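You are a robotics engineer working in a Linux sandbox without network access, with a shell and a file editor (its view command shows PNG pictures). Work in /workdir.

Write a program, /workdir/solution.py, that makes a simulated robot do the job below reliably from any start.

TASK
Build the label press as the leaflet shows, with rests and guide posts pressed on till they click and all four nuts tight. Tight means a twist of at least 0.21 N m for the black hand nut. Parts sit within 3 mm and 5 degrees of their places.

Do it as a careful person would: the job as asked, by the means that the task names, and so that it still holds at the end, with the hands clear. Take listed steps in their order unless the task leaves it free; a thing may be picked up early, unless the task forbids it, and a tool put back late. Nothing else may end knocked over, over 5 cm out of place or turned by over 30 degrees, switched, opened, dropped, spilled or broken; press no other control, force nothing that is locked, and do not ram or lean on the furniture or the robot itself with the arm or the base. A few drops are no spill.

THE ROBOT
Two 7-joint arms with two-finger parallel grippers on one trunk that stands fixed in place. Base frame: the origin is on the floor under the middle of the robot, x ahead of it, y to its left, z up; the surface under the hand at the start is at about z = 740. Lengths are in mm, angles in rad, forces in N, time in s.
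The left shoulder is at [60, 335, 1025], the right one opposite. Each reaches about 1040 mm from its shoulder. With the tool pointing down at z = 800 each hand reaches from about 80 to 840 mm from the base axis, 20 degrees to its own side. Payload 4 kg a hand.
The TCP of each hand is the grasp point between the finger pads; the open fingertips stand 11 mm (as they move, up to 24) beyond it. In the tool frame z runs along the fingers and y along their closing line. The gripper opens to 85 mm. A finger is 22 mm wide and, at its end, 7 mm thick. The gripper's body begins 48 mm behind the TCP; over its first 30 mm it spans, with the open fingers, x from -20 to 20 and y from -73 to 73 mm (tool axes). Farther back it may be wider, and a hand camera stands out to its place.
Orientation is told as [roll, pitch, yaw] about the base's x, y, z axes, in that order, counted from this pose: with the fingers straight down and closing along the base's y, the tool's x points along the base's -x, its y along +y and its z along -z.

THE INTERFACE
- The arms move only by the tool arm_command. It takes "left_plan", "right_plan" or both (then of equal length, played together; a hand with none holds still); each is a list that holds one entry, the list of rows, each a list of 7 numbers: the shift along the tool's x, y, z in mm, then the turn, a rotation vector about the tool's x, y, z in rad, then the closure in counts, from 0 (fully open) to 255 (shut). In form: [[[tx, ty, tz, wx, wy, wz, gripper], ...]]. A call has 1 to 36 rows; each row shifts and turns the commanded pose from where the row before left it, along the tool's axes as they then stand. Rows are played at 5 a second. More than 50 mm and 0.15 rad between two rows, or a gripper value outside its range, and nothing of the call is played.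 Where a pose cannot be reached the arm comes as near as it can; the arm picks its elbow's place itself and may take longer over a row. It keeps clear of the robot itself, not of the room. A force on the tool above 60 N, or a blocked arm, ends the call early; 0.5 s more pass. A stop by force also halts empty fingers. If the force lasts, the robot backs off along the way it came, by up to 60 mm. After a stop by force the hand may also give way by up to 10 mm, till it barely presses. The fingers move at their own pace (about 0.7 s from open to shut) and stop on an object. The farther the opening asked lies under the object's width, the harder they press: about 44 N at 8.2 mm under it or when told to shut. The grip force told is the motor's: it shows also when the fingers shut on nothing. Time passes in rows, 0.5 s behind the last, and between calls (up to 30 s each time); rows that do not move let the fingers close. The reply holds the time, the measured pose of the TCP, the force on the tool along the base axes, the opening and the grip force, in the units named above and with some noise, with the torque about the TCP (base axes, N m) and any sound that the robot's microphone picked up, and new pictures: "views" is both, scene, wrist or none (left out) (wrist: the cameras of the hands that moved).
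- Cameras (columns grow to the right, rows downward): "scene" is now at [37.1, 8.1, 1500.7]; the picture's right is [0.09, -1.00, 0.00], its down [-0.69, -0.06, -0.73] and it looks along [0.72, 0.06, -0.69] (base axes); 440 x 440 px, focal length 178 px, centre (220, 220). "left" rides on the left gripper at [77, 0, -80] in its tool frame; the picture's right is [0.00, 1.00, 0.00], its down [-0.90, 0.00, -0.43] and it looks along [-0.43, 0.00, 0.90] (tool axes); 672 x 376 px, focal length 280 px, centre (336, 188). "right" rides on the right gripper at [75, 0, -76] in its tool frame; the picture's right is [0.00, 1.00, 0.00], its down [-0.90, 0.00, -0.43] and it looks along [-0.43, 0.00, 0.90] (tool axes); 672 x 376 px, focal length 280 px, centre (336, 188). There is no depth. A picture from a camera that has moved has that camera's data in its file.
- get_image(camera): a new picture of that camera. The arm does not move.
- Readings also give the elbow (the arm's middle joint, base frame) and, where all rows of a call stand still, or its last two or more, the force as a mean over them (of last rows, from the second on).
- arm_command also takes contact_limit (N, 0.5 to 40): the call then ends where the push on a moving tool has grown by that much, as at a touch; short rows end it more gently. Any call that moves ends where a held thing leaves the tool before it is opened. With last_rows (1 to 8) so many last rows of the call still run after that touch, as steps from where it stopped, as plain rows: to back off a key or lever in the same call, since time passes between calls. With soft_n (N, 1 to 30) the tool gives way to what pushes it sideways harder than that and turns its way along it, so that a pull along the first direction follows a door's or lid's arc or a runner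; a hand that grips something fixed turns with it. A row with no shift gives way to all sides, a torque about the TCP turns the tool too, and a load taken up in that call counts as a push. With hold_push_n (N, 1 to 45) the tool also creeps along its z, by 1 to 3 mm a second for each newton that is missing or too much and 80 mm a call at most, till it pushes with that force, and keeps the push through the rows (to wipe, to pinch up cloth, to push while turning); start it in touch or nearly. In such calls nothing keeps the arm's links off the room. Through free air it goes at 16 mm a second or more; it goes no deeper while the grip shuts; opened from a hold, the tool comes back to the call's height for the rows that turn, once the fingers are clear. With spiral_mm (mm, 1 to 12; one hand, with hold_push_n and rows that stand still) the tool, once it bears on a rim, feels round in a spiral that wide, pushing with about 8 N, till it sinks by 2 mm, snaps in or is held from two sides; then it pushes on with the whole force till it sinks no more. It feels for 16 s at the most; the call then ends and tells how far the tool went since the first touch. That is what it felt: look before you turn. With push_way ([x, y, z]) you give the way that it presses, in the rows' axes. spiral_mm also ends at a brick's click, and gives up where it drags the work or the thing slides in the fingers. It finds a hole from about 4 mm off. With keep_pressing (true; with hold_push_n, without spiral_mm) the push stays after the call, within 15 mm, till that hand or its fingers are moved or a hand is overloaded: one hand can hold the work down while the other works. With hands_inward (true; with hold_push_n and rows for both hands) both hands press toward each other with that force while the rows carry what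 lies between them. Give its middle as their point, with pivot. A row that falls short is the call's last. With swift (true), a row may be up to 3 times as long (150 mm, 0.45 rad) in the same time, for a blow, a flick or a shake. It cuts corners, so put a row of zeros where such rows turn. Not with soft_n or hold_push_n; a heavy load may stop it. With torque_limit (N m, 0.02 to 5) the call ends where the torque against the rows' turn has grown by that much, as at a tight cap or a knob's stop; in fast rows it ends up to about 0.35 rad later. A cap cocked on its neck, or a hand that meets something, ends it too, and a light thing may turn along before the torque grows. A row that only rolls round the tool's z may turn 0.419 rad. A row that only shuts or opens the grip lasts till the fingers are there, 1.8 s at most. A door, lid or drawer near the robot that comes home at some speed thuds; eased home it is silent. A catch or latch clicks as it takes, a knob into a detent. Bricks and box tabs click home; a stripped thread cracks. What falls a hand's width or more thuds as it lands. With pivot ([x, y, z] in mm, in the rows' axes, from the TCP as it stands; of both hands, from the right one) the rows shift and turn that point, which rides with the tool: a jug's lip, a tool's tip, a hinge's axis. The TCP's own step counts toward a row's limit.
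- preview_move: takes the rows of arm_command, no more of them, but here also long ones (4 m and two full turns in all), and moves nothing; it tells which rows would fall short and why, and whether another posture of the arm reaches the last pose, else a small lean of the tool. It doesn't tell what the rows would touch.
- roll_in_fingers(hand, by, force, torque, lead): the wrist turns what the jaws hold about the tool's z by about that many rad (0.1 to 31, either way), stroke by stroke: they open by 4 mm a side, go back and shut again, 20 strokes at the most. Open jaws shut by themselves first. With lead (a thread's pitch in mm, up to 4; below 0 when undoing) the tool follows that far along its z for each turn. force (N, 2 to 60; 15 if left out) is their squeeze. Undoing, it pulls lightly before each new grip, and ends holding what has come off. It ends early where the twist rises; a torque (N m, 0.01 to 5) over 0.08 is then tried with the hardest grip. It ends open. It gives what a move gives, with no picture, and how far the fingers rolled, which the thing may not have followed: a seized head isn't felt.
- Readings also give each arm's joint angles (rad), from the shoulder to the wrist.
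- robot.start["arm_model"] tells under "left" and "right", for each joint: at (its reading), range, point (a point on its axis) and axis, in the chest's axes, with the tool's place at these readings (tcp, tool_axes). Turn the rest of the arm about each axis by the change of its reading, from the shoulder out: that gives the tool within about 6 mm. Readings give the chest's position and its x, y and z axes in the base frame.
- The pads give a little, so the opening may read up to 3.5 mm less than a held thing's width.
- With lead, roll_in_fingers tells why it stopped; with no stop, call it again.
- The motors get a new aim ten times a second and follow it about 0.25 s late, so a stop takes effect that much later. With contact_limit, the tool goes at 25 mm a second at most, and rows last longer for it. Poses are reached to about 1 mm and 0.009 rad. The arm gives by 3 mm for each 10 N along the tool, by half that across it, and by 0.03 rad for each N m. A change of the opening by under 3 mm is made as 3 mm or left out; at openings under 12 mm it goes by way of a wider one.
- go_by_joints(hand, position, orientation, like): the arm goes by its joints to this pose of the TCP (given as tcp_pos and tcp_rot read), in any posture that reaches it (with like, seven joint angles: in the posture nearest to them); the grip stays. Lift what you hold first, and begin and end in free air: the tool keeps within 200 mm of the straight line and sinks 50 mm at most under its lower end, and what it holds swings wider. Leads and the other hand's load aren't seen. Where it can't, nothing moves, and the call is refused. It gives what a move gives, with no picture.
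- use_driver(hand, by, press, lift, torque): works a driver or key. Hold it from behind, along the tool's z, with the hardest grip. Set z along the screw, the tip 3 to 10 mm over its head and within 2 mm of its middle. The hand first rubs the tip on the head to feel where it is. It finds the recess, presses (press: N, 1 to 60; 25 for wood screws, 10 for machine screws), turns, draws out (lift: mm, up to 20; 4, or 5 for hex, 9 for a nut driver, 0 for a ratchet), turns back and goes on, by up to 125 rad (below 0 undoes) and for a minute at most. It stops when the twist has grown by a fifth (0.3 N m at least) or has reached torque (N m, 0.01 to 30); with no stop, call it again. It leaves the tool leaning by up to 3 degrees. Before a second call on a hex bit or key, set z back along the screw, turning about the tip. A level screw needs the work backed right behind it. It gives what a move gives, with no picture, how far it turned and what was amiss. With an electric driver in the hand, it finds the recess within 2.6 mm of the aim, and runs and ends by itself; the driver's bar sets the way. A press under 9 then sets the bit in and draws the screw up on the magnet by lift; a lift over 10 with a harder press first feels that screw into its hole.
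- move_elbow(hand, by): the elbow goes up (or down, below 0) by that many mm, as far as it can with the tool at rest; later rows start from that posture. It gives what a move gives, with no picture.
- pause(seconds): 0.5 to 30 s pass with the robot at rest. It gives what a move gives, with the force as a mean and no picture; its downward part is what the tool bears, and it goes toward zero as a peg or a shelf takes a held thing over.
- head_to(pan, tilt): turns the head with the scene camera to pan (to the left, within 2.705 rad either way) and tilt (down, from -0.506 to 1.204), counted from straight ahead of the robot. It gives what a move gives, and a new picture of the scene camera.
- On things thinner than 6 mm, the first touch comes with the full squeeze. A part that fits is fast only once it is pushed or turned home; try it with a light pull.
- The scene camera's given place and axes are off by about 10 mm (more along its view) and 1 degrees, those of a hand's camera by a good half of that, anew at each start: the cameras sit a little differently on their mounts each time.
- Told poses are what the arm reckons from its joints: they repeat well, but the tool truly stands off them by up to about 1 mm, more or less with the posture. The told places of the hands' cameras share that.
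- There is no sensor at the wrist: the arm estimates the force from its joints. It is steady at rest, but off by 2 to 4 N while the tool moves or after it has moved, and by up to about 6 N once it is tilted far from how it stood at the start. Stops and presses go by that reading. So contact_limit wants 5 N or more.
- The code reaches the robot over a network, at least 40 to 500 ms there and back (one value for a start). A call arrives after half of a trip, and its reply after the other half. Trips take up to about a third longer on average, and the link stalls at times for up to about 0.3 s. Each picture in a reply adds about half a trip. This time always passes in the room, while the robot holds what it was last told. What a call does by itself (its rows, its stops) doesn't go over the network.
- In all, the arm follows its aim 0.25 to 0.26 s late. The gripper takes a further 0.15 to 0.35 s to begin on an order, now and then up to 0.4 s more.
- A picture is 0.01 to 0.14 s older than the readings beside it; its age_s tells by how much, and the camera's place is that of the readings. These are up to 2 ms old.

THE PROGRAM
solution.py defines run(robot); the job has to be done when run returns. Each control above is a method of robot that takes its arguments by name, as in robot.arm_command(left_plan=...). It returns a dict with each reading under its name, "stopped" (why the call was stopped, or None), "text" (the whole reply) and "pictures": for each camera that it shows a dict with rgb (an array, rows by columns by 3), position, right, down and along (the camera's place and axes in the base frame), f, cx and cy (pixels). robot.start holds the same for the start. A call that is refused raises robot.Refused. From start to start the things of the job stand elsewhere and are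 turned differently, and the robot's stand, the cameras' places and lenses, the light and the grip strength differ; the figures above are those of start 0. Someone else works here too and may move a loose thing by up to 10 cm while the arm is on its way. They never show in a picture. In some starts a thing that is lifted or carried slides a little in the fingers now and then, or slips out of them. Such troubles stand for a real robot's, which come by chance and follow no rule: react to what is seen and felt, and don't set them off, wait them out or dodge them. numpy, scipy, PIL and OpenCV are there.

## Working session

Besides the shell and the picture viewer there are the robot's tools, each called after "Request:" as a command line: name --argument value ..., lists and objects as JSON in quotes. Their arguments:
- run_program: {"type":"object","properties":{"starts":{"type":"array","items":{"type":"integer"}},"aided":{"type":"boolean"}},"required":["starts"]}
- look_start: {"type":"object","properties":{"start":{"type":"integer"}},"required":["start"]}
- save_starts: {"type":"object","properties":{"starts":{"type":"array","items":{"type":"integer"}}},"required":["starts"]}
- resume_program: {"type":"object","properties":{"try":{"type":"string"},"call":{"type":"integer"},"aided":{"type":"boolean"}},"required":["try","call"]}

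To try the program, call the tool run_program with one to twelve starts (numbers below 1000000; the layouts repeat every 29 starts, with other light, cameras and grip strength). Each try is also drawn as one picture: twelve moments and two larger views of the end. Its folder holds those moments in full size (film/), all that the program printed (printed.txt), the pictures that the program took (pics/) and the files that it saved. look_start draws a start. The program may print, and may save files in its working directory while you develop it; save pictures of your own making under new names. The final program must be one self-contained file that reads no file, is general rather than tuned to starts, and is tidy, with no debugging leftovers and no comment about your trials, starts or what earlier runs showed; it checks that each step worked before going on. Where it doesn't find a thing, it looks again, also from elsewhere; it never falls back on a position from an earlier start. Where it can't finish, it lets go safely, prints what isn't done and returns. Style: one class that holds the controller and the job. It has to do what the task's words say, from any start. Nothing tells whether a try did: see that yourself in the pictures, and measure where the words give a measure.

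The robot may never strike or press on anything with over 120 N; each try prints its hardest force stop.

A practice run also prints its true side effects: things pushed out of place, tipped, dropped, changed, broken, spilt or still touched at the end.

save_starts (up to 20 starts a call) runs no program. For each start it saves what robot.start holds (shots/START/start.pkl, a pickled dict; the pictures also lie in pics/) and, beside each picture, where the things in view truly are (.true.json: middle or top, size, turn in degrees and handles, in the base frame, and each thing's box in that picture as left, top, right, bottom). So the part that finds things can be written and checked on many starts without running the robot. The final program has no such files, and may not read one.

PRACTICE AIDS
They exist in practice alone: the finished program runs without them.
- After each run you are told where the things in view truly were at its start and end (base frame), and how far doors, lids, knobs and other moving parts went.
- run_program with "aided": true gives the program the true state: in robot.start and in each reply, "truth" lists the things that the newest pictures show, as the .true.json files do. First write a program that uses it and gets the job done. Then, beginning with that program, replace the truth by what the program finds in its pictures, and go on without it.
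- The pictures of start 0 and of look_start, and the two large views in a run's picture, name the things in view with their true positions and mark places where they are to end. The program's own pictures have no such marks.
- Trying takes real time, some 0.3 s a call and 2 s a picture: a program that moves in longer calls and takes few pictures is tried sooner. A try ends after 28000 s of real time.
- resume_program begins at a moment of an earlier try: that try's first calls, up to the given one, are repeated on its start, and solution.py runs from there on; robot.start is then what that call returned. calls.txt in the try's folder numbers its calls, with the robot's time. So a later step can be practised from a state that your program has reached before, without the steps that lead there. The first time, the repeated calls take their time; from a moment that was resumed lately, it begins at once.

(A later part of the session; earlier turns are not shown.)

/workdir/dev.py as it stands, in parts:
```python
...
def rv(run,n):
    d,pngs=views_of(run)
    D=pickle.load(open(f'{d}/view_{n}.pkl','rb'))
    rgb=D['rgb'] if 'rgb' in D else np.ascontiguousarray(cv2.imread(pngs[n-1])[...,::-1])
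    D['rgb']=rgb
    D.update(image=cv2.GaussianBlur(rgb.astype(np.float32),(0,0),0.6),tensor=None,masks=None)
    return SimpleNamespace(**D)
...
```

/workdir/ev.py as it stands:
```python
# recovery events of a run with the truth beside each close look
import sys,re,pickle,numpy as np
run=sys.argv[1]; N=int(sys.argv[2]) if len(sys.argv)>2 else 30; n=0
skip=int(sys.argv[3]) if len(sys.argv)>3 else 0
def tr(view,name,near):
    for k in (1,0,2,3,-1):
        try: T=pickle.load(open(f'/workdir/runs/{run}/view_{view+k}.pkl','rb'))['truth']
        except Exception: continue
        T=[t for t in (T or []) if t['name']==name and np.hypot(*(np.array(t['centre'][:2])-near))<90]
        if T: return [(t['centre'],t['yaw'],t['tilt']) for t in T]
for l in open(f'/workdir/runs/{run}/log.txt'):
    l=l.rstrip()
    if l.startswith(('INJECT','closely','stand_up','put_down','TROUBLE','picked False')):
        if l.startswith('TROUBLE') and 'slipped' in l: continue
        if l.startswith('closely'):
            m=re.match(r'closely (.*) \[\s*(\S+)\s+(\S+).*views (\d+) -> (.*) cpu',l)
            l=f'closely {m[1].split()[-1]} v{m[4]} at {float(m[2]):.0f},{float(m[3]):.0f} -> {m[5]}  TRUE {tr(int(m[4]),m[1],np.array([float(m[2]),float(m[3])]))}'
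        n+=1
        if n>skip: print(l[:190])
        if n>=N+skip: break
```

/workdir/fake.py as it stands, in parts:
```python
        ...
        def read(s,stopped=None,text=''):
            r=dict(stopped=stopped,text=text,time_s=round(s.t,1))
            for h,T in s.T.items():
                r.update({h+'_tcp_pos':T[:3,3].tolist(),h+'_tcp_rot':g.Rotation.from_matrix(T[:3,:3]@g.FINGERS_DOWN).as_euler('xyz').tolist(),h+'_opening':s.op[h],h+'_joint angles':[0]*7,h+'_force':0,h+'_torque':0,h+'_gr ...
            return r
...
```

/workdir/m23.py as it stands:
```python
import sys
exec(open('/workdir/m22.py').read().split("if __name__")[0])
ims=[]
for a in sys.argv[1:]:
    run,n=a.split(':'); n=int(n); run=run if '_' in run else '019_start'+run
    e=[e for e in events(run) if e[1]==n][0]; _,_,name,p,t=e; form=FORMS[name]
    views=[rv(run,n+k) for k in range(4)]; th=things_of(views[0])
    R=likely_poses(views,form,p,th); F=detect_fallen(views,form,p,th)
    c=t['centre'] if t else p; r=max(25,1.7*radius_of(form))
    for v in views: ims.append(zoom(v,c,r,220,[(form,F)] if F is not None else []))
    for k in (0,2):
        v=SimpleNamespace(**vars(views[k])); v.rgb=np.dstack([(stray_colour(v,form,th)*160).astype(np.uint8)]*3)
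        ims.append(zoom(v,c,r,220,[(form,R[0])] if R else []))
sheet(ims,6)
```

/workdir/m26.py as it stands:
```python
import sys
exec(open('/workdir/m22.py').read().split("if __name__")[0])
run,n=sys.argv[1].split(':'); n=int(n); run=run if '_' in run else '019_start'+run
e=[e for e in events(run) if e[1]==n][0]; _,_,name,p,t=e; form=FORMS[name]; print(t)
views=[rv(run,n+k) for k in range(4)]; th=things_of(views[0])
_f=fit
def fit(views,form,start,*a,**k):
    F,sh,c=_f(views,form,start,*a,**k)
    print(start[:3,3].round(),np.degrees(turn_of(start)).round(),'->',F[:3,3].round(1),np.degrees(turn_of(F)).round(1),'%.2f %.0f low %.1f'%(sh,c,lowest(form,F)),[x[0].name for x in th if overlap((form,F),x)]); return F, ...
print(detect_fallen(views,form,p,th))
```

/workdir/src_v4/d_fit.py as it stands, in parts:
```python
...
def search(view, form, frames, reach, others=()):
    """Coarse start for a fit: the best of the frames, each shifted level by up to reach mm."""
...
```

```bash
cd /workdir && OMP_NUM_THREADS=1 python3 m23.py 021_start118:118 021_start118:106; OMP_NUM_THREADS=1 python3 m26.py 021_start118:118 | head -30 | cut -c1-160; grep -n "^stand_up black" -A26 runs/021_start118/log.txt | sed -n 62,130p | cut -c1-190
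```

```text
{'name': 'black hand nut', 'centre': [642.0, -350.0, 754.0], 'size': [30.0, 30.0, 16.0], 'yaw': 90.0, 'tilt': 90, 'foot_top_z': [733.0, 776.0]}
[ 638. -349.  753.] [65. 51. 87.] -> [ 636.9 -349.3  752.5] [70.  55.8 84.8] 0.63 460 low 738.9 []
[ 658. -349.  758.] [-70. -88.  51.] -> [ 657.3 -349.   756.6] [-66.5 -85.5  55. ] 0.57 482 low 738.9 []
[ 645. -351.  765.] [122. 125.  33.] -> [ 644.4 -350.3  762.4] [120.4 121.   26.5] 0.43 371 low 743.0 []
[ 651. -346.  746.] [ -3. -24.  90.] -> [ 652.3 -347.2  745. ] [-10.8 -23.3  88.5] 0.43 409 low 741.7 []
[ 649. -358.  753.] [-19. 104. 132.] -> [ 649.7 -357.7  752.7] [-21.4 103.6 133.5] 0.35 480 low 739.4 []
[ 647. -339.  758.] [103. -13.  15.] -> [ 647.5 -337.1  761.1] [116.2 -13.4  13.8] 0.44 444 low 740.9 []
[ 638. -349.  755.] [79. 62. 79.] -> [ 636.9 -349.3  752.2] [70.6 56.5 84.8] 0.68 460 low 738.4 []
[ 658. -349.  755.] [-60. -75.  59.] -> [ 657.4 -348.8  755.8] [-65.5 -85.5  55.8] 0.58 476 low 738.3 []
[ 648. -351.  765.] [-121. -119.  -14.] -> [ 648.3 -350.6  762.7] [-125.5 -123.   -12.7] 0.44 369 low 745.1 []
[ 648. -346.  746.] [ 11. -11.  89.] -> [ 649.9 -347.4  745.4] [  2.1 -10.2  88.5] 0.45 404 low 744.0 []
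[ 648. -358.  753.] [  1. 111. 141.] -> [ 648.7 -358.2  751.9] [  0.2 105.5 145.4] 0.42 479 low 739.3 []
[ 648. -339.  758.] [104.  -1.  -1.] -> [ 647.8 -337.1  761.1] [116.5   2.1   2.9] 0.42 440 low 741.0 []
[ 639. -350.  751.] [72. 44. 95.] -> [ 636.9 -349.4  751.9] [77.9 51.  93.3] 0.67 460 low 738.1 []
[ 658. -351.  757.] [-61. -93.  43.] -> [ 657.4 -348.9  756.2] [-56.6 -90.1  47.7] 0.57 476 low 738.6 []
[ 646. -355.  763.] [-118. -121.  -45.] -> [ 645.9 -354.6  765. ] [-115.4 -120.5  -42.1] 0.37 390 low 744.2 []
[ 651. -346.  745.] [  6. -33.  89.] -> [ 650.5 -343.   748.5] [ 19.7 -46.   89.5] 0.43 434 low 741.2 []
[ 650. -360.  750.] [-20.  90. 141.] -> [ 650.4 -361.3  748.4] [-27.2 102.4 135.1] 0.43 481 low 735.2 []
[ 648. -342.  758.] [114. -13.  16.] -> [ 648.6 -341.3  755.6] [101.3 -12.1  17.4] 0.38 446 low 738.0 []
[ 639. -350.  754.] [88. 53. 86.] -> [ 640.2 -349.2  756.2] [87.3 54.1 86.8] 0.53 440 low 741.5 []
[ 659. -351.  754.] [-52. -78.  49.] -> [ 657.4 -349.9  754.4] [-57.9 -85.6  44.6] 0.54 475 low 737.3 []
[ 648. -355.  763.] [-116. -111.  -26.] -> [ 647.5 -355.1  763.4] [-117.3 -110.   -35.6] 0.34 388 low 742.7 []
[ 649. -346.  745.] [ 19. -20.  86.] -> [ 651.2 -344.9  745.5] [ 15.3 -33.3  82.6] 0.36 430 low 740.9 []
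[ 648. -360.  750.] [  2.  95. 150.] -> [ 647.7 -361.   745. ] [ -2.  100.9 148.9] 0.45 470 low 732.9 []
[ 649. -342.  758.] [115.  -2.  -1.] -> [ 649.9 -342.9  755.8] [114.7  -2.2  -1.3] 0.41 441 low 735.9 []
[ 639. -350.  752.] [51. 60. 68.] -> [ 636.9 -349.3  752.3] [54.6 65.5 66.6] 0.68 456 low 738.6 []
[ 658. -350.  757.] [-90. -75.  66.] -> [ 657.3 -348.9  756.3] [-85.4 -73.3  70.6] 0.57 478 low 738.7 []
[ 645. -348.  764.] [116. 112.   7.] -> [ 644.6 -348.8  762.1] [115.9 115.1  18.1] 0.44 379 low 742.5 []
[ 651. -351.  745.] [-21.  -6.  87.] -> [ 652.1 -348.8  744.8] [-14.9 -18.   89.3] 0.44 408 low 741.9 []
[ 648. -360.  756.] [-16. 127. 107.] -> [ 647.2 -359.1  758.9] [ -8.6 126.3 100.2] 0.32 446 low 741.4 []
857-  #539 1447.0 r 1 [ 645.1 -349.3  772.9] hd -0 err [ 0.1  0.1 -1.1] [0.1 0.1 0.1] F [-1.2, 0.6, 0.9] T [0.01, -0.32, -0.04] op 28.8/39.5 J [-0.   0.9  0.   1.3 -0.   0.9  0. ] 
858-put_down black hand nut <635.0 -350.0 754.8 | 90.0 -25.8 90.0> right w 29.56 tool <645.1 -349.9 772.9 | -179.9 0.1 0.1>
859-  #540 1449.3 r 7 [ 645.2 -349.4  786.8] hd 0 err [ 0.1  0.5 -0.1] [-0.  -0.   0.2] F [-0.8, 1.1, -0.2] T [-0.19, -0.32, 0.03] op 28.8/40.0 J [-0.   0.9 -0.   1.3 -0.   0.9  0. ] 
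860-  #541 view 152 right
861-  #542 1453.1 r 10 [ 645.5 -350.1  772.9] hd -0 err [ 0.4 -0.2  4. ] [ 0.  -0.1 -0.2] F [-1.7, 1.0, 6.9] T [-0.1, 0.0, 0.12] op 28.8/39.7 J [-0.   0.9  0.   1.3 -0.   0.9  0. ] 
862-  touch 8 left 4.00
863-  #543 1455.0 r 1 [ 645.4 -350.1  772.9] hd -0 err [ 0.3 -0.2  4. ] [ 0.  -0.1 -0.2] F [-0.2, 0.8, -0.4] T [-0.09, -0.14, 0.07] op 42.8/0.0 J [-0.   0.9  0.   1.3 -0.   0.9  0. ] 
864-  #544 1457.0 r 5 [ 644.9 -350.3  843.6] hd -0 err [-0.2 -0.4 -0.3] [ 0.  -0.1 -0.2] F [0.2, 0.5, -1.5] T [0.02, -0.2, -0.19] op 42.8/0.0 J [-0.   0.8  0.   1.3 -0.   1.1  0. ] 
865-  #545 1460.7 r 13 [ 488.6 -529.5  979.4] hd -0 err [-1.4  0.5 -0.6] [-0.1  0.  -0.1] F [0.1, 2.6, 0.3] T [-0.08, 0.17, -0.15] op 42.8/0.1 J [-0.7  0.2 -0.1  1.9 -0.3  0.6  0.8] 
866-  #546 1461.8 r go_by_joints [ 490.3 -530.1  979.9] hd -0 err [ 0.3 -0.1 -0.1] [-0.1  0.  -0.1] F [2.7, 0.8, -0.6] T [-0.01, 0.32, -0.16] op 42.8/0.0 J [-0.7  0.2 -0.1  1.9 -0.3  0.6  0.
867-find black hand nut [ 635.   -350.    754.76] fallen True
868-  #547 1464.5 r 8 [ 601.8 -361.7  941.3] hd 23 err [-1.1  1.   0.3] [ 0.  -0.1  0.1] F [1.4, 2.1, 1.1] T [-0.31, 0.13, -0.01] op 85.3/0.0 J [-0.4  0.4 -0.3  1.8 -0.2  0.6  0.7] 
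869-  #548 view 153 right
870-  #549 1468.3 r 10 [ 609.4 -347.7  866.7] hd -1 err [-0.5  0.2  0.4] [0.3 0.1 0.4] F [1.4, 0.8, 0.8] T [-0.21, 0.19, 0.09] op 85.3/0.0 J [ 0.   0.5  0.1  1.9 -0.2  0.3  0.2] 
871-  #550 view 154 right
872-  #551 1473.8 r 19 [ 609.2 -267.2  848.6] hd -66 err [-1.   0.9  0.6] [ 0.3 -0.1  0. ] F [0.4, 1.6, -0.2] T [-0.06, -0.21, 0.11] op 85.3/0.0 J [ 1.2  1.4  1.4  1.6 -0.5  0.9 -1.2] 
873-  #552 view 155 right
874-  #553 1478.9 r 18 [ 661.1 -348.6  870.4] hd -1 err [-1.2  0.6  0.2] [0.1 0.1 0. ] F [-0.3, 2.4, -0.4] T [-0.25, -0.13, -0.05] op 85.3/0.1 J [ 0.2  0.9  0.5  1.2 -0.4  1.2  0.3] 
875-  #554 view 156 right
876-  #555 1484.2 r 18 [ 604.2 -427.9  847.7] hd 64 err [-0.8  0.6 -0.3] [ 0.1 -0.   0.2] F [1.1, 2.1, -0.2] T [0.0, -0.03, -0.03] op 85.3/0.1 J [-1.   1.1 -0.6  1.5 -0.5  0.9  2.1] 
877-  #556 view 157 right
878-  #557 1489.1 r 17 [ 489.1 -530.4  980.2] hd 0 err [-0.9 -0.4  0.2] [0.3 0.  0.1] F [1.8, 2.1, -0.3] T [-0.12, 0.08, -0.12] op 85.3/0.1 J [-0.7  0.2 -0.2  1.9 -0.3  0.6  0.8] 
--
882:stand_up black hand nut <635.2 -349.4 754.8 | 90.0 20.7 89.7>
883-  #559 1499.3 r 13 [ 645.1 -350.7  847.9] hd -1 err [-0.1 -1.2 -1.1] [-0.3  0.  -0.3] F [-0.5, 1.0, 0.4] T [-0.12, -0.01, -0.1] op 85.3/0.0 J [-0.   0.8  0.   1.2  0.   1.1  0. ] 
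884-  #560 1501.5 r 4 [ 645.8 -348.9  814.6] hd -0 err [0.6 0.6 0.6] [ 0.2 -0.   0.2] F [-0.5, 0.6, 0.0] T [-0.05, 0.01, 0.18] op 42.8/0.0 J [-0.   0.9 -0.   1.3  0.   1.   0. ] 
885-  #561 1504.9 r 12 [ 644.6 -350.   773.7] hd -1 err [-0.6 -0.5 -0.3] [-0.3  0.  -0.3] F [-0.7, 0.3, -1.6] T [0.0, -0.35, 0.18] op 42.8/0.1 J [-0.   0.9  0.   1.3  0.   0.9  0. ] 
886-  touch 10 left -0.32
887-  #562 1507.2 r 1 [ 644.6 -350.   773.7] hd -0 err [-0.6 -0.5 -0.3] [-0.3  0.  -0.2] F [-0.6, 0.4, -1.5] T [-0.01, -0.34, 0.18] op 28.8/39.8 J [-0.   0.9  0.   1.3  0.   0.9  0. ] 
888-put_down black hand nut <635.0 -350.0 754.8 | 90.0 20.7 90.0> right w 29.56 tool <644.4 -350.5 773.7 | 179.7 0.0 -0.2>
889-  #563 1509.5 r 7 [ 644.1 -351.5  787.5] hd -1 err [-0.3 -1.  -0.2] [-0.  -0.  -0.4] F [-0.2, 1.3, -0.2] T [-0.38, 0.02, -0.22] op 28.8/39.1 J [-0.   0.9  0.   1.3  0.   0.9  0. ] 
890-  #564 view 158 right
891-  #565 1513.1 r 10 [ 643.9 -350.8  773.7] hd 0 err [-0.5 -0.3  4. ] [-0.  -0.   0.2] F [-0.7, 0.0, 7.2] T [-0.06, 0.36, 0.13] op 28.8/39.9 J [-0.   0.9  0.   1.3  0.   0.9  0. ] 
892-  touch 8 left 4.00
893-  #566 1515.0 r 1 [ 643.8 -350.8  773.7] hd -0 err [-0.6 -0.3  4. ] [ 0.  -0.   0.1] F [1.5, 1.0, 1.0] T [-0.23, 0.31, 0.13] op 42.8/0.1 J [-0.   0.9  0.   1.3  0.   0.9  0. ] 
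894-  #567 1516.9 r 5 [ 644.2 -350.8  844.5] hd -0 err [-0.2 -0.3 -0.2] [ 0.  -0.   0.1] F [-0.3, 1.8, -1.2] T [-0.23, -0.09, 0.21] op 42.8/0.2 J [-0.   0.8  0.   1.3  0.   1.1  0. ] 
895-  #568 1520.5 r 13 [ 490.1 -530.2  980.4] hd 0 err [ 0.1 -0.2  0.4] [-0.1 -0.1  0.3] F [1.5, 1.8, 0.3] T [-0.15, 0.1, -0.26] op 42.8/0.1 J [-0.7  0.2 -0.2  1.9 -0.3  0.6  0.8] 
896-  #569 1521.6 r go_by_joints [ 490.1 -530.2  980.4] hd 0 err [ 0.1 -0.2  0.4] [-0.1  0.   0.3] F [1.5, 1.9, 0.4] T [-0.18, 0.09, -0.29] op 42.8/0.1 J [-0.7  0.2 -0.2  1.9 -0.3  0.6  0.8]
897-find black hand nut [ 635.   -350.    754.77] fallen True
898-  #570 1524.3 r 8 [ 603.5 -362.6  941. ] hd 23 err [ 0.6  0.1 -0. ] [-0.1  0.  -0.3] F [0.5, 3.2, -0.4] T [-0.43, 0.02, -0.19] op 85.3/0.1 J [-0.4  0.4 -0.2  1.8 -0.2  0.6  0.7] 
899-  #571 view 159 right
900-  #572 1528.2 r 10 [ 609.  -349.4  866.5] hd -2 err [ 0.6 -0.1  0.2] [ 0.2  0.  -0.1] F [1.0, 1.1, -0.3] T [0.03, -0.12, -0.01] op 85.3/0.1 J [ 0.   0.5  0.1  1.9 -0.2  0.3  0.2] 
901-  #573 view 160 right
902-  #574 1533.6 r 19 [ 610.2 -269.5  848.2] hd -67 err [ 1.3 -0.   0.2] [ 0.2  0.1 -0.2] F [1.6, 1.9, 0.1] T [-0.02, 0.06, -0.26] op 85.3/0.0 J [ 1.2  1.4  1.4  1.6 -0.5  0.9 -1.3] 
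903-  #575 view 161 right
904-  #576 1538.8 r 18 [ 660.9 -350.9  869.9] hd -2 err [ 0.1 -0.1 -0.3] [ 0.3 -0.  -0.4] F [1.0, 1.6, -0.4] T [-0.33, -0.02, 0.08] op 85.3/0.1 J [ 0.2  0.9  0.5  1.2 -0.4  1.2  0.3] 
905-  #577 view 162 right
906-  #578 1544.0 r 18 [ 603.4 -429.8  847. ] hd 63 err [ 0.1  0.1 -1. ] [-0.1  0.1 -0.5] F [1.3, 1.2, 1.0] T [0.0, 0.2, 0.14] op 85.3/0.0 J [-1.   1.1 -0.7  1.5 -0.5  0.9  2.1] 
907-  #579 view 163 right
908-  #580 1549.0 r 17 [ 489.6 -530.3  979.9] hd -0 err [-0.4 -0.3 -0.1] [ 0.2 -0.2 -0.1] F [1.6, 1.0, -0.8] T [-0.07, 0.09, 0.04] op 85.3/0.0 J [-0.7  0.2 -0.1  1.9 -0.4  0.6  0.8] 
--
912:stand_up black hand nut <634.5 -350.4 754.8 | 90.0 44.8 89.8>
913-  #582 1559.0 r 13 [ 644.1 -350.3  848.5] hd -0 err [-0.4  0.1 -0.5] [-0.2  0.1 -0.2] F [0.6, 1.3, -0.4] T [-0.27, 0.1, 0.1] op 85.3/0.0 J [-0.   0.8  0.   1.2  0.   1.1  0. ] 
914-  #583 1561.2 r 4 [ 644.5 -350.2  813.9] hd 0 err [ 0.   0.2 -0.1] [-0.2  0.1  0.4] F [-0.8, -0.5, -0.6] T [0.15, -0.08, -0.1] op 42.8/0.1 J [-0.   0.9  0.   1.3  0.   1.   0. ] 
915-  #584 1564.3 r 11 [ 644.6 -350.9  773.9] hd -0 err [ 0.1 -0.5 -0.1] [ 0.3  0.1 -0. ] F [-0.5, 1.4, -0.1] T [-0.1, -0.13, -0.03] op 42.8/0.1 J [-0.   0.9 -0.   1.3 -0.   0.9  0. ] 
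916-  touch 10 left -0.12
917-  #585 1566.4 r 1 [ 644.7 -350.8  774.1] hd -0 err [ 0.2 -0.4  0.1] [ 0.3  0.1 -0. ] F [-0.2, 1.5, 0.0] T [-0.11, -0.09, -0.06] op 28.8/40.0 J [-0.   0.9 -0.   1.3 -0.   0.9  0. ] 
918-put_down black hand nut <635.0 -350.0 754.8 | 90.0 44.8 90.0> right w 29.56 tool <645.2 -350.4 774.1 | -179.7 0.1 -0.0>
919-  #586 1568.8 r 7 [ 644.9 -350.6  787.9] hd -0 err [-0.3 -0.2 -0.2] [-0.   0.  -0.2] F [1.5, 0.7, -0.1] T [-0.06, 0.07, -0.08] op 28.8/39.6 J [-0.   0.9 -0.   1.3 -0.   0.9  0. ] 
920-  #587 view 164 right
921-  #588 1572.3 r 10 [ 645.3 -350.1  774.1] hd -0 err [0.1 0.3 4. ] [-0.   0.  -0.2] F [-1.9, 0.4, 6.5] T [-0.09, -0.03, 0.16] op 28.8/40.2 J [-0.   0.9 -0.   1.3 -0.   0.9  0. ] 
922-  touch 8 left 4.00
923-  #589 1574.4 r 1 [ 645.2 -350.1  774.1] hd -0 err [-0.   0.3  4. ] [ 0.   0.  -0.2] F [0.3, 1.5, -0.2] T [-0.24, -0.16, 0.18] op 42.8/0.3 J [-0.   0.9 -0.   1.3 -0.   0.9  0. ] 
924-  #590 1576.3 r 5 [ 644.9 -350.2  844.6] hd -0 err [-0.3  0.2 -0.5] [ 0.   0.1 -0.2] F [-1.2, 0.9, -0.2] T [0.0, -0.1, -0.12] op 42.8/0.1 J [-0.   0.8 -0.   1.2 -0.   1.1  0. ] 
925-  #591 1579.8 r 13 [ 490.  -531.1  978.8] hd 0 err [-0.  -1.1 -1.2] [ 0.2 -0.1  0. ] F [0.6, 2.4, -0.5] T [-0.08, -0.07, -0.03] op 42.8/0.2 J [-0.7  0.2 -0.2  1.9 -0.3  0.6  0.8] 
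926-  #592 1581.0 r go_by_joints [ 490.1 -529.8  979.8] hd 0 err [ 0.1  0.2 -0.2] [0.2 0.  0.2] F [3.1, 1.4, -0.3] T [0.0, 0.44, 0.02] op 42.8/0.1 J [-0.7  0.2 -0.2  1.9 -0.3  0.6  0.8] 
927-find black hand nut [ 635.   -350.    754.79] fallen True
928-  #593 1583.5 r 8 [ 603.5 -362.6  940.9] hd 23 err [ 0.6  0.1 -0.2] [-0.3  0.   0.1] F [0.0, 2.4, 0.1] T [-0.24, 0.0, -0.31] op 85.3/0.1 J [-0.4  0.5 -0.3  1.8 -0.2  0.6  0.7] 
929-  #594 view 165 right
```

View /workdir/v/a.png

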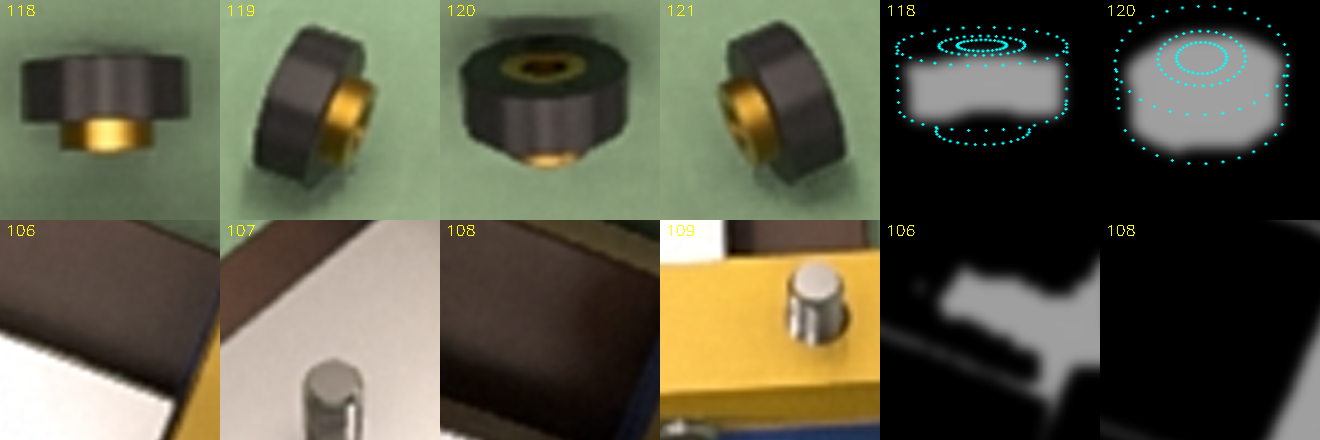

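```bash
cd /workdir && python3 ev.py 021_start122 16; echo; python3 ev.py 021_start125 40; grep -n "^=== \|^check\|^slid\|^put_on\|^TROUBLE\|^INJECT" runs/021_start125/log.txt | cut -c1-150 | head -70
```

```text
put_down brass strip <635.0 -450.0 740.0 | 0.0 0.0 0.0> right w 19 tool <635.4 -445.8 769.5 | -179.9 -24.8 -90.0>
put_down white guide post <685.0 -225.0 740.0 | 0.0 0.0 0.0> right w 19 tool <680.5 -226.3 770.7 | 179.9 -24.9 15.0>
INJECT white platen row 13 of 20
closely platen v28 at 612,10 -> None  TRUE [([585.0, 21.0, 768.0], -85.0, 90)]
closely platen v36 at 951,-101 -> None  TRUE None
closely platen v43 at 764,270 -> None  TRUE None
TROUBLE step 1 RuntimeError('a white platen cannot be found')
closely platen v54 at 612,10 -> <581.8 21.0 768.0 | -175.1 -90.0 0.0>  TRUE [([585.0, 21.0, 768.0], -85.0, 90)]
stand_up white platen <581.8 21.0 768.0 | -175.1 -90.0 0.0>
put_down white platen <610.0 425.0 768.0 | -170.0 -90.0 0.0> left w 9.00 tool <612.4 441.2 782.8 | -179.5 -50.4 -80.0>
closely platen v60 at 610,425 -> <620.5 426.5 768.0 | 169.5 90.0 0.0>  TRUE [([615.0, 426.0, 768.0], -80.0, 90)]
stand_up white platen <620.5 426.5 768.0 | 169.5 90.0 0.0>
put_down white platen <610.0 425.0 768.0 | 170.0 90.0 0.0> left w 9.00 tool <605.5 423.6 789.4 | 179.7 -0.3 -79.9>
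closely platen v66 at 610,425 -> <610.5 425.4 768.0 | 10.6 -90.0 0.0>  TRUE [([605.0, 425.0, 768.0], -79.0, 90)]
stand_up white platen <610.5 425.4 768.0 | 10.6 -90.0 0.0>
put_down white platen <610.0 425.0 768.0 | 10.0 -90.0 0.0> left w 9.00 tool <605.0 424.0 787.8 | 179.8 0.1 -80.0>

INJECT red rubber rest row 9 of 21
closely rest v23 at 657,225 -> <656.4 224.9 740.0 | -0.0 0.0 -58.9>  TRUE [([657.0, 226.0, 746.0], -84.0, 0)]
INJECT white guide post row 7 of 19
closely post v39 at 616,36 -> <615.9 26.7 749.5 | -90.0 85.3 -10.1>  TRUE [([619.0, 42.0, 750.0], 170.0, 90)]
stand_up white guide post <615.9 26.7 749.5 | -90.0 85.3 -10.1>
put_down white guide post <610.0 325.0 740.0 | -0.0 0.0 -4.7> left w 18.93 tool <590.2 324.9 762.1 | 179.6 -64.9 0.2>
closely post v45 at 610,324 -> <610.7 324.4 740.0 | 0.0 0.0 -139.1>  TRUE [([611.0, 325.0, 755.0], 164.0, 0)]
put_down brass strip <560.0 275.0 740.0 | 0.0 0.0 0.0> right w 19 tool <560.3 270.7 769.2 | -180.0 -25.4 90.1>
INJECT blue bearing block row 24 of 26
closely block v61 at 694,111 -> <694.2 111.4 765.5 | 0.0 0.0 179.7>  TRUE [([695.0, 112.0, 776.0], -90.0, 0)]
TROUBLE step 9 RuntimeError('the yellow bearing top is not in the fingers as it should be')
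put_down yellow bearing top <810.0 -25.0 740.2 | -0.9 -0.1 -0.1> right w 22 tool <825.0 -24.5 769.0 | 178.7 -24.9 0.4>
closely top v81 at 810,-21 -> <809.7 -21.2 740.0 | -0.0 0.0 -0.1>  TRUE [([810.0, -21.0, 747.0], -90.0, 0)]
INJECT yellow bearing top row 3 of 20
closely top v88 at 792,-18 -> <804.7 -18.1 740.0 | 0.0 0.0 -1.2>  TRUE [([805.0, -18.0, 747.0], -91.0, 0)]
TROUBLE step 10 RuntimeError('the yellow bearing top would not go on')
put_down yellow bearing top <710.0 -125.0 740.2 | -0.2 -0.2 -172.0> right w 66 tool <710.7 -125.1 766.3 | -179.7 -24.4 97.9>
closely top v104 at 711,-124 -> <711.1 -124.8 740.0 | 0.0 0.0 8.0>  TRUE [([712.0, -125.0, 747.0], 98.0, 0)]
TROUBLE step 10 RuntimeError('the yellow bearing top would not go on')
put_down yellow bearing top <710.0 -150.0 740.0 | 0.0 0.0 6.1> right w 66 tool <710.5 -150.3 764.6 | 179.9 -25.2 96.2>
1:=== step 0 look over the table after call 0 t 0.00
43:=== step 1 fit a white platen after call 35 t 89.30
59:put_on left 0.98
65:check True views 1 0.96 [0.58 0.34 2.15] [-0.13 -0.07 -0.08]
66:=== step 2 fit a red rubber rest after call 48 t 116.00
76:INJECT red rubber rest row 9 of 21
78:TROUBLE step 2 RuntimeError('the red rubber rest slipped out of the fingers')
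129:put_on left 0.31
142:=== step 3 fit a red rubber rest after call 91 t 213.30
159:put_on left -0.16
172:=== step 4 fit a white guide post after call 111 t 254.80
189:put_on left 0.13
197:=== step 5 fit a white guide post after call 127 t 288.40
207:INJECT white guide post row 7 of 19
209:TROUBLE step 5 RuntimeError('the white guide post slipped out of the fingers')
296:put_on left 0.63
309:=== step 6 fit a blue bearing block after call 197 t 474.30
326:slide <771.8 10.4 765.5 | 0.0 0.0 -12.5> -> <609.7 0.0 765.5 | 0.0 0.0 0.0>
350:slid <608.2 0.2 765.5 | 0.0 0.0 -0.3>
360:INJECT blue bearing block row 24 of 26
362:TROUBLE step 6 RuntimeError('the blue bearing block slipped out of the fingers')
414:put_on left -0.77
420:check True views 1 0.98 [-0.34  0.68 -0.89] [-0.12 -0.1   0.  ]
421:=== step 7 fit a blue bearing block after call 260 t 632.00
448:put_on left 1.25
454:check True views 1 1.00 [ 0.4  -0.29 -1.27] [-0.01 -0.07 -0.07]
455:=== step 8 fit a hinge bar after call 280 t 671.30
471:put_on left -0.36
477:check True views 1 0.93 [-0.69  0.14 -1.79] [ 0.7  -0.83 -0.04]
478:=== step 9 fit a yellow bearing top after call 293 t 697.90
490:TROUBLE step 9 RuntimeError('the yellow bearing top is not in the fingers as it should be')
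548:INJECT yellow bearing top row 3 of 20
550:TROUBLE step 9 RuntimeError('the yellow bearing top slipped out of the fingers')
607:put_on left -0.18
613:check True views 1 0.91 [-0.6  -0.22 -0.4 ] [-0.02 -0.35 -1.47]
614:=== step 10 fit a yellow bearing top after call 363 t 888.10
653:TROUBLE step 10 RuntimeError('the yellow bearing top would not go on')
737:TROUBLE step 10 RuntimeError('the yellow bearing top would not go on')
```

```bash
cd /workdir && sed -n 421,490p runs/021_start125/log.txt | cut -c1-175; sed -n 614,653p runs/021_start125/log.txt | cut -c1-175; python3 - <<'E'
from dev import *
import re
L=open('/workdir/runs/021_start125/log.txt').read().split('\n')
ns=[int(re.search(r'view (\d+)',l)[1]) for l in L[440:492]+L[600:640] if re.search(r'#\d+ view',l)]
print(ns)
for n in ns:
    v=rv('021_start125',n); print(n,[(t['name'].split()[-1],t['centre'],t['yaw'],t['tilt']) for t in v.truth if t['name'].split()[-1] in('bar','block','board') ])
E
```

```text
=== step 7 fit a blue bearing block after call 260 t 632.00
pick blue bearing block <752.1 -185.5 739.6 | -0.0 0.0 6.9> right cost 2.42 w 22 38 hd 7 lean 25
  #261 636.0 l 15 [488.3 529.1 982.9] hd 0 err [-1.7 -0.9  2.9] [-0.   0.2  0.1] F [-0.1, -0.3, 0.7] T [0.13, 0.08, 0.2] op 85.3/0.1 J [-0.7  0.2 -0.2  1.9 -0.3  0.7  0.8] 
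  #262 640.1 r 17 [ 745.7 -185.8  843.9] hd 7 err [ 1.   0.6 -0.3] [ 0.3 -0.1  0.1] F [0.2, -0.9, 1.0] T [0.12, 0.12, -0.01] op 85.3/0.0 J [ 0.4  0.8  0.3  1.4 -0.4  0.5  0.2]
  #263 view 68 right
  #264 642.5 r 4 [ 744.6 -185.8  809.1] hd 6 err [ 0.3 -0.3 -0. ] [-0.3  0.1 -0. ] F [0.8, 0.8, -0.2] T [0.03, 0.21, 0.03] op 38.2/0.1 J [ 0.4  0.9  0.3  1.4 -0.4  0.5  0.1] 
  #265 645.4 r 11 [ 743.9 -185.9  769.1] hd 6 err [-0.4 -0.4 -0. ] [ 0.2  0.1 -0.1] F [-0.4, 0.1, 0.5] T [0.01, 0.06, -0.01] op 38.2/0.1 J [ 0.4  1.   0.2  1.4 -0.4  0.4  0.2]
  touch 10 left -0.00
  #266 646.9 r 1 [ 744.  -185.9  769.4] hd 6 err [-0.3 -0.4  0.3] [ 0.2  0.1 -0.1] F [-0.2, 0.3, 0.9] T [-0.05, 0.07, -0.04] op 22.0/43.8 J [ 0.4  1.   0.2  1.4 -0.4  0.4  0.2
picked True
  #267 650.7 r 16 [ 684.5 -113.7  853.7] hd -0 err [-0.6 -0.8  0.8] [ 0.3 -0.   0.1] F [-0.5, -1.2, -1.5] T [0.24, -0.01, -0.12] op 22.0/44.1 J [ 0.7  0.8  0.5  1.5 -0.3  0.5 
  #268 view 69 right
  held <692.0 -114.0 822.5 | 0.3 -0.1 -0.2> share 0.89 moved [-0.31 -0.81 -1.35] [ 0.03 -0.07 -0.  ]
  board <608.0 3.4 763.3 | 0.1 0.1 -0.5> share 0.91 124.10
  #269 652.5 r 4 [ 684.6 -108.8  851.3] hd -1 err [ 0.2  0.1 -0.5] [-0.2 -0.1 -0.1] F [0.0, 0.2, 0.6] T [-0.04, -0.07, -0.13] op 22.0/43.8 J [ 0.7  0.8  0.5  1.5 -0.3  0.5 -0.
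  #270 view 70 right
  held <691.9 -109.2 819.9 | -0.2 -0.1 -0.6> share 0.89 moved [-0.25  0.2  -0.17] [0.02 0.01 0.06]
  board <608.9 0.6 765.6 | -0.0 -0.1 -0.4> share 0.83 120.60
  #271 654.3 r 4 [ 685.6 -111.3  855.4] hd -1 err [-0.1  0.4  0.7] [-0.2 -0.1 -0.2] F [-1.2, 0.3, 1.0] T [0.06, -0.05, -0.03] op 22.0/43.9 J [ 0.7  0.8  0.5  1.5 -0.3  0.5 -0.
  #272 view 71 right
  held <693.1 -112.1 824.4 | -0.1 -0.1 -0.7> share 0.85 moved [ 0.2  -0.36  0.36] [ 0.02 -0.02 -0.06]
  board <608.1 3.5 763.3 | 0.1 0.1 -0.5> share 0.95 118.00
  #273 656.1 r 4 [ 684.6 -109.   851.3] hd -0 err [-0.1 -0.5 -0.3] [ 0.4 -0.   0.4] F [-1.3, 0.3, -0.1] T [-0.02, -0.26, -0.03] op 22.0/43.6 J [ 0.7  0.8  0.5  1.5 -0.3  0.5 -
  #274 657.1 r 2 [ 684.1 -108.9  843.2] hd -0 err [-0.6 -0.4 -0.4] [0.3 0.1 0.4] F [-0.6, -1.0, 1.7] T [0.1, -0.01, 0.05] op 22.0/43.7 J [ 0.7  0.8  0.5  1.5 -0.3  0.5 -0.2] 
  #275 660.2 r 36 [ 685.9 -108.   840.4] hd -0 err [ 1.2  0.5 49.3] [ 0.4 -0.5  0.3] F [-0.8, 0.5, 0.6] T [-0.1, -0.32, -0.12] op 22.0/44.0 J [ 0.7  0.8  0.5  1.5 -0.3  0.5 -0
  touch 15 left 49.35
  #276 666.6 r 5 [ 685.5 -112.3  795.3] hd -1 err [ -0.4  -4.3 -45.1] [-0.2  0.4 -0.3] F [0.3, 0.7, 0.3] T [-0.1, 0.05, -0.05] op 22.0/44.1 J [ 0.6  0.9  0.4  1.5 -0.3  0.4 -0
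put_on left 1.25
  #277 667.8 r 1 [ 685.5 -112.3  795.3] hd -1 err [0. 0. 0.] [0. 0. 0.] F [0.3, 0.7, 0.1] T [-0.08, 0.01, -0.04] op 30.2/0.0 J [ 0.6  0.9  0.4  1.5 -0.3  0.4 -0.2] 
  #278 669.6 r 5 [ 685.5 -111.9  869.3] hd -1 err [0.  0.4 0.2] [-0.  -0.1  0. ] F [-0.5, -2.0, -0.4] T [0.39, -0.02, 0.06] op 30.2/0.0 J [ 0.7  0.8  0.5  1.5 -0.3  0.6 -0.2] 
  #279 671.3 r 1 [ 685.5 -112.   868.9] hd -1 err [ 0.   0.3 -0.2] [-0.1 -0.1 -0. ] F [-0.5, -2.0, -0.5] T [0.38, -0.02, 0.07] op 85.3/0.1 J [ 0.7  0.8  0.5  1.5 -0.3  0.6 -0.
  #280 view 72 right
  board <608.1 0.1 765.4 | 0.1 0.1 -0.4> share 0.78 258.40
check True views 1 1.00 [ 0.4  -0.29 -1.27] [-0.01 -0.07 -0.07]
=== step 8 fit a hinge bar after call 280 t 671.30
pick hinge bar <860.4 -327.5 739.6 | 0.0 0.0 -7.3> right cost 2.26 w 8 24 hd -7 lean 25
  #281 675.7 r 17 [ 843.5 -380.9  854.2] hd -7 err [-0.3 -0.1 -0.3] [ 0.1  0.  -0. ] F [0.6, -0.5, 0.3] T [0.08, 0.13, 0.0] op 85.3/0.0 J [ 0.1  1.   0.4  0.9 -0.4  0.8  0.1] 
  #282 view 73 right
  #283 677.5 r 4 [ 844.4 -379.4  819.4] hd -7 err [0.6 0.2 0.1] [ 0.   0.2 -0.1] F [1.2, -0.6, 0.7] T [-0.02, 0.25, 0.13] op 23.8/0.0 J [ 0.1  1.1  0.3  0.9 -0.4  0.8  0.1] 
  #284 680.6 r 12 [ 843.3 -379.1  778.9] hd -7 err [-0.5  0.5 -0.4] [ 0.1 -0.2 -0.2] F [0.4, 0.9, 0.1] T [0.03, 0.04, 0.09] op 23.8/0.0 J [ 0.1  1.1  0.3  1.  -0.4  0.7  0.1] 
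  touch 10 left -0.43
  #285 682.1 r 1 [ 843.4 -379.1  779.4] hd -7 err [-0.4  0.5  0.1] [ 0.1 -0.2 -0. ] F [0.7, 0.9, 0.7] T [0.08, 0.09, 0.05] op 7.6/44.0 J [ 0.1  1.1  0.3  1.  -0.4  0.7  0.1] 
picked True
  #286 688.0 r 26 [669.7 -54.6 837.5] hd -1 err [-1.   0.3 -2. ] [-0.3 -0.2 -0.1] F [0.5, -1.8, -2.9] T [0.2, 0.16, 0.15] op 7.6/43.9 J [ 0.8  0.9  0.5  1.4 -0.3  0.5 -0.3] 
  #287 view 74 right
  held <679.8 -0.2 797.0 | -0.3 -1.2 -0.9> share 0.77 moved [-0.64  0.17 -0.32] [ 0.03 -0.99 -0.4 ]
  board <608.4 -0.2 764.7 | 0.1 -0.2 -0.2> share 0.73 195.10
  #288 689.4 r 2 [673.1 -55.6 831.5] hd 0 err [ 0.3 -0.3  0. ] [ 0.2 -0.   0.3] F [1.3, 1.4, -2.2] T [-0.35, 0.33, -0.01] op 7.6/43.6 J [ 0.8  0.9  0.5  1.4 -0.3  0.6 -0.3] 
  #289 692.4 r 12 [671.4 -54.9 819.1] hd -0 err [-1.4  0.4  2.6] [ 0.3 -0.4 -0.2] F [-0.2, -0.6, 5.4] T [-0.05, 0.39, -0.06] op 7.6/43.3 J [ 0.8  0.9  0.5  1.4 -0.3  0.5 -0.3]
  touch 15 left 2.64
put_on left -0.36
  #290 694.6 r 1 [671.4 -55.1 819.4] hd 0 err [-1.4  0.2  2.9] [ 0.3 -0.2 -0.1] F [0.9, 0.5, 2.5] T [-0.11, 0.33, -0.13] op 15.5/0.1 J [ 0.8  0.9  0.5  1.4 -0.3  0.5 -0.3] 
  #291 696.2 r 5 [671.2 -55.4 895.1] hd 0 err [-1.6 -0.1  0.6] [ 0.3 -0.2 -0.1] F [1.3, 1.0, 1.6] T [-0.03, 0.31, -0.05] op 15.5/0.0 J [ 0.8  0.8  0.5  1.4 -0.3  0.7 -0.3] 
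  #292 697.9 r 1 [671.3 -55.4 895. ] hd -0 err [-1.5 -0.1  0.5] [-0.3 -0.2 -0.2] F [0.7, 0.4, 2.2] T [0.02, 0.18, 0.0] op 85.3/0.0 J [ 0.8  0.8  0.5  1.4 -0.3  0.7 -0.3] 
  #293 view 75 right
  board <608.8 0.1 765.8 | 0.1 0.2 -0.5> share 0.83 358.40
check True views 1 0.93 [-0.69  0.14 -1.79] [ 0.7  -0.83 -0.04]
=== step 9 fit a yellow bearing top after call 293 t 697.90
pick yellow bearing top <761.1 -294.0 739.7 | 0.0 0.0 0.3> right cost 14.28 w 22 38 hd 0 lean 25
  #294 701.6 r 13 [ 774.5 -294.3  843.8] hd 0 err [-1.1 -0.3  0. ] [ 0.1 -0.2 -0.2] F [2.3, -0.2, 0.9] T [0.11, 0.46, -0.09] op 85.3/0.0 J [ 0.2  0.9  0.3  1.3 -0.4  0.6  0.2]
  #295 view 76 right
  #296 703.9 r 4 [ 775.8 -294.5  809.6] hd 0 err [-0.3 -0.2  0.9] [0.1 0.1 0.1] F [0.4, -0.6, 1.1] T [0.23, 0.22, 0.06] op 38.5/0.1 J [ 0.2  0.9  0.3  1.3 -0.4  0.5  0.2] 
  #297 707.0 r 12 [ 776.5 -294.8  768.3] hd 0 err [ 0.4 -0.5 -0.4] [0.1 0.1 0.1] F [-1.3, 0.4, -0.9] T [0.11, -0.14, 0.12] op 38.5/0.0 J [ 0.2  1.   0.2  1.3 -0.4  0.4  0.2] 
  touch 10 left -0.42
  #298 708.5 r 1 [ 776.6 -294.2  768.4] hd 0 err [ 0.5  0.1 -0.3] [-0.3  0.1 -0.1] F [1.0, 0.0, 0.5] T [0.12, 0.25, 0.12] op 22.0/43.7 J [ 0.2  1.   0.2  1.3 -0.4  0.4  0.2] 
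picked True
  #299 714.6 r 27 [712.1 107.7 850.1] hd -0 err [ 2.3 -3.6 -1.7] [-0.9 -0.1  0.4] F [-0.8, -5.1, -0.1] T [-0.16, -0.27, 0.19] op 23.8/44.3 J [ 0.9  1.2  0.6  0.7 -0.3  1.  -0.
  #300 view 77 right
  held <696.3 107.2 820.7 | -0.9 -0.1 -0.1> share 0.45 moved [-0.8   0.04 -0.65] [ 0.   -0.03 -0.02]
TROUBLE step 9 RuntimeError('the yellow bearing top is not in the fingers as it should be')
=== step 10 fit a yellow bearing top after call 363 t 888.10
pick yellow bearing top <715.7 -366.6 739.8 | 0.0 -0.0 39.7> right cost 11.77 w 66 82 hd -50 lean 25
  #364 892.0 l 13 [490.6 530.4 980.2] hd 0 err [0.6 0.4 0.2] [-0.1 -0.2  0.2] F [1.3, -0.1, 1.4] T [0.23, 0.24, 0.19] op 85.3/0.0 J [-0.9  0.3 -0.4  1.9 -0.2  0.6  0.7] 
  #365 895.5 r 14 [ 714.7 -365.1  837.7] hd -50 err [-0.1  0.3  0.1] [-0.1 -0.1 -0. ] F [2.3, -0.2, 3.2] T [0.14, 0.54, -0.07] op 85.3/0.0 J [ 0.5  0.9  0.7  1.4 -0.3  0.7 -0.
  #366 view 96 right
  #367 897.3 r 4 [ 714.6 -366.3  802.8] hd -50 err [-0.6  0.   0.3] [-0.1 -0.1 -0.2] F [1.1, 0.0, 1.8] T [-0.04, 0.37, -0.02] op 82.1/0.1 J [ 0.5  1.   0.7  1.4 -0.3  0.7 -0.8
  #368 900.4 r 12 [ 715.2 -366.5  762.8] hd -50 err [ 0.  -0.2  0.3] [-0.1 -0.2 -0.1] F [-0.8, -0.3, 2.5] T [0.3, 0.1, 0.0] op 82.1/0.1 J [ 0.4  1.1  0.6  1.4 -0.3  0.6 -0.8] 
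  touch 10 left 0.31
  #369 902.4 r 1 [ 715.2 -366.3  762.8] hd -50 err [0.  0.  0.3] [-0.1 -0.1  0.3] F [0.9, 0.8, 1.6] T [0.15, 0.25, -0.12] op 65.9/43.6 J [ 0.4  1.   0.6  1.4 -0.3  0.6 -0.8] 
picked True
  #370 909.1 r 30 [709.3 -53.4 847.4] hd 99 err [-1.1 -0.2  1.4] [0.1 0.  0.1] F [0.1, -0.8, -0.2] T [0.16, 0.05, -0.01] op 65.9/43.6 J [ 0.   1.2 -0.7  0.7  0.2  1.3  1.4] 
  #371 view 97 right
  held <708.7 -52.7 821.7 | -0.5 -0.0 -170.6> share 0.96 moved [-0.77  0.48 -2.66] [-0.   -0.36  0.18]
  board <608.8 46.1 765.9 | 0.3 -0.5 8.9> share 0.78 502.30
  #372 910.6 r 2 [711.  -52.5 840.6] hd 99 err [ 0.5 -0.5 -0.7] [-0.1  0.1 -0. ] F [0.9, -0.6, -1.1] T [0.19, 0.22, -0.07] op 65.9/43.3 J [ 0.   1.2 -0.7  0.7  0.2  1.3  1.4] 
  #373 915.9 r 23 [711.6 -51.6 820.5] hd 99 err [ 1.1  0.4 11.7] [-0.  -0.2 -0.1] F [-2.7, -1.9, 11.4] T [0.11, 0.11, -0.12] op 65.9/43.9 J [ 0.   1.2 -0.7  0.7  0.2  1.3  1.4
  touch 15 left 11.68
  #374 932.8 r 5 [707.5 -53.8 820.4] hd 96 err [-3.  -1.8 11.6] [-1.2 -0.5 -2.6] F [0.1, -2.9, 6.2] T [-0.19, 0.1, -0.08] op 65.9/43.9 J [ 0.   1.2 -0.7  0.8  0.2  1.2  1.3] t
  #375 934.6 r 5 [708.  -49.4 842.4] hd 100 err [-2.5  2.6 -6.9] [0.  0.2 1.2] F [-0.9, -1.3, -2.3] T [0.57, 0.04, -0.24] op 65.9/43.3 J [ 0.1  1.2 -0.7  0.6  0.2  1.3  1.4] 
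  #376 view 98 right
  held <707.6 -49.2 816.6 | -0.4 -0.2 -169.9> share 0.93 moved [-0.33 -0.19 -0.08] [-0.01 -0.3   0.02]
  board <607.8 44.8 765.6 | 0.2 -0.3 8.2> share 0.78 480.60
  #377 936.4 r 4 [707.9 -54.1 849.6] hd 99 err [-0.2  0.1  0.7] [0.2 0.1 0.4] F [0.4, -0.7, -1.3] T [0.31, 0.08, -0.09] op 65.9/43.8 J [ 0.   1.2 -0.7  0.7  0.2  1.3  1.4] 
  #378 view 99 right
  held <707.8 -53.6 823.4 | -0.4 -0.1 -171.6> share 0.98 moved [ 0.26 -0.28 -0.49] [-0.01 -0.17 -0.16]
  board <608.5 45.2 765.5 | 0.2 -0.3 8.0> share 0.80 506.60
  #379 938.0 r 3 [708.9 -55.2 841.4] hd 98 err [ 0.8 -0.8  0.1] [-0.  -0.4 -0.5] F [0.8, -1.8, -0.4] T [0.31, 0.26, 0.05] op 65.9/43.1 J [ 0.   1.2 -0.7  0.7  0.2  1.2  1.4] 
  #380 943.4 r 23 [709.2 -54.  821.1] hd 98 err [ 1.1  0.4 12.3] [-0.1  0.2 -0. ] F [-0.6, -1.1, 1.7] T [0.32, 0.17, -0.14] op 65.9/44.0 J [ 0.   1.2 -0.7  0.7  0.2  1.2  1.4]
  touch 15 left 12.35
  #381 952.3 r 5 [707.  -56.1 821.4] hd 98 err [-2.2 -2.1  0.3] [ 0.6 -0.6  0.3] F [0.7, -1.2, 1.5] T [0.3, 0.15, -0.18] op 65.9/43.3 J [ 0.   1.2 -0.7  0.7  0.2  1.2  1.4] th
  #382 954.0 r 5 [708.3 -54.1 848.6] hd 98 err [ 0.2  0.3 -0.7] [-0.1 -0.3 -0.3] F [0.3, -1.6, -0.6] T [0.14, 0.04, 0.0] op 65.9/43.0 J [ 0.   1.2 -0.7  0.7  0.2  1.3  1.4] 
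  #383 view 100 right
  held <707.8 -54.1 822.4 | 0.0 0.3 -172.1> share 0.97 moved [-0.18  0.57  0.07] [-0.01 -0.1   0.23]
  board <607.4 44.0 765.7 | 0.2 -0.3 7.8> share 0.79 503.30
  #384 955.4 r 2 [707.2 -55.4 841. ] hd 98 err [-0.2  0.  -0.4] [0.1 0.2 0. ] F [-0.8, 0.6, -0.7] T [-0.16, -0.05, 0.0] op 65.9/43.3 J [ 0.   1.2 -0.7  0.7  0.2  1.3  1.4] 
  #385 960.8 r 23 [708.1 -55.7 821.1] hd 98 err [ 0.7 -0.3 12.2] [0.  0.2 0. ] F [-0.5, -0.8, 0.6] T [0.23, -0.04, -0.26] op 65.9/43.5 J [ 0.   1.2 -0.6  0.7  0.2  1.2  1.4] s
  touch 15 left 12.18
  #386 969.8 r 5 [706.2 -57.4 821.2] hd 98 err [-1.9 -1.7  0.1] [ 0.3 -0.6  0.1] F [0.0, 1.5, 2.3] T [-0.12, -0.1, -0.1] op 65.9/43.5 J [ 0.   1.2 -0.6  0.8  0.2  1.2  1.4] th
  #387 971.4 r 5 [707.4 -55.5 848.5] hd 98 err [ 0.  -0.1 -0.9] [0.1 0.3 0.2] F [1.0, -0.2, -1.3] T [0.06, 0.28, 0.1] op 65.9/43.5 J [ 0.   1.2 -0.6  0.7  0.2  1.3  1.4] 
TROUBLE step 10 RuntimeError('the yellow bearing top would not go on')
[72, 73, 74, 75, 76, 77, 95, 96, 97, 98, 99]
72 [('board', [609.0, 1.0, 776.0], -90.0, 0), ('bar', [860.0, -326.0, 759.0], -97.0, 0), ('block', [693.0, -112.0, 776.0], -90.0, 0), ('block', [694.0, 113.0, 776.0], -90.0, 0)]
73 [('board', [609.0, 1.0, 776.0], -90.0, 0), ('bar', [860.0, -326.0, 759.0], -97.0, 0), ('block', [693.0, -112.0, 776.0], -90.0, 0), ('block', [694.0, 113.0, 776.0], -90.0, 0)]
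74 [('board', [609.0, 1.0, 776.0], -90.0, 0), ('bar', [680.0, 0.0, 817.0], -91.0, 1), ('block', [693.0, -112.0, 776.0], -90.0, 0), ('block', [694.0, 113.0, 776.0], -90.0, 0)]
75 [('board', [609.0, 1.0, 776.0], -90.0, 0), ('bar', [682.0, 0.0, 799.0], -90.0, 0), ('block', [693.0, -113.0, 776.0], -90.0, 0), ('block', [695.0, 112.0, 776.0], -90.0, 0)]
76 [('board', [609.0, 1.0, 776.0], -90.0, 0), ('bar', [682.0, 0.0, 799.0], -90.0, 0), ('block', [693.0, -113.0, 776.0], -90.0, 0), ('block', [695.0, 112.0, 776.0], -90.0, 0)]
77 [('board', [609.0, 46.0, 776.0], -81.0, 0), ('bar', [675.0, 60.0, 801.0], -83.0, 3), ('block', [710.0, -52.0, 776.0], -81.0, 0), ('block', [676.0, 171.0, 776.0], -83.0, 1)]
95 [('board', [609.0, 46.0, 776.0], -81.0, 0), ('bar', [675.0, 59.0, 801.0], -83.0, 2), ('block', [710.0, -52.0, 776.0], -81.0, 0), ('block', [675.0, 170.0, 776.0], -82.0, 0)]
96 [('board', [609.0, 46.0, 776.0], -81.0, 0), ('bar', [675.0, 59.0, 801.0], -83.0, 2), ('block', [710.0, -52.0, 776.0], -81.0, 0), ('block', [675.0, 170.0, 776.0], -82.0, 0)]
97 [('board', [609.0, 46.0, 776.0], -81.0, 0), ('bar', [675.0, 59.0, 801.0], -83.0, 2), ('block', [710.0, -52.0, 776.0], -81.0, 0), ('block', [675.0, 170.0, 776.0], -82.0, 0)]
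98 [('board', [608.0, 45.0, 776.0], -82.0, 0), ('bar', [674.0, 57.0, 801.0], -84.0, 2), ('block', [708.0, -54.0, 776.0], -82.0, 0), ('block', [676.0, 168.0, 776.0], -84.0, 0)]
99 [('board', [608.0, 45.0, 776.0], -82.0, 0), ('bar', [674.0, 57.0, 801.0], -84.0, 2), ('block', [708.0, -54.0, 776.0], -82.0, 0), ('block', [676.0, 168.0, 776.0], -84.0, 0)]
```

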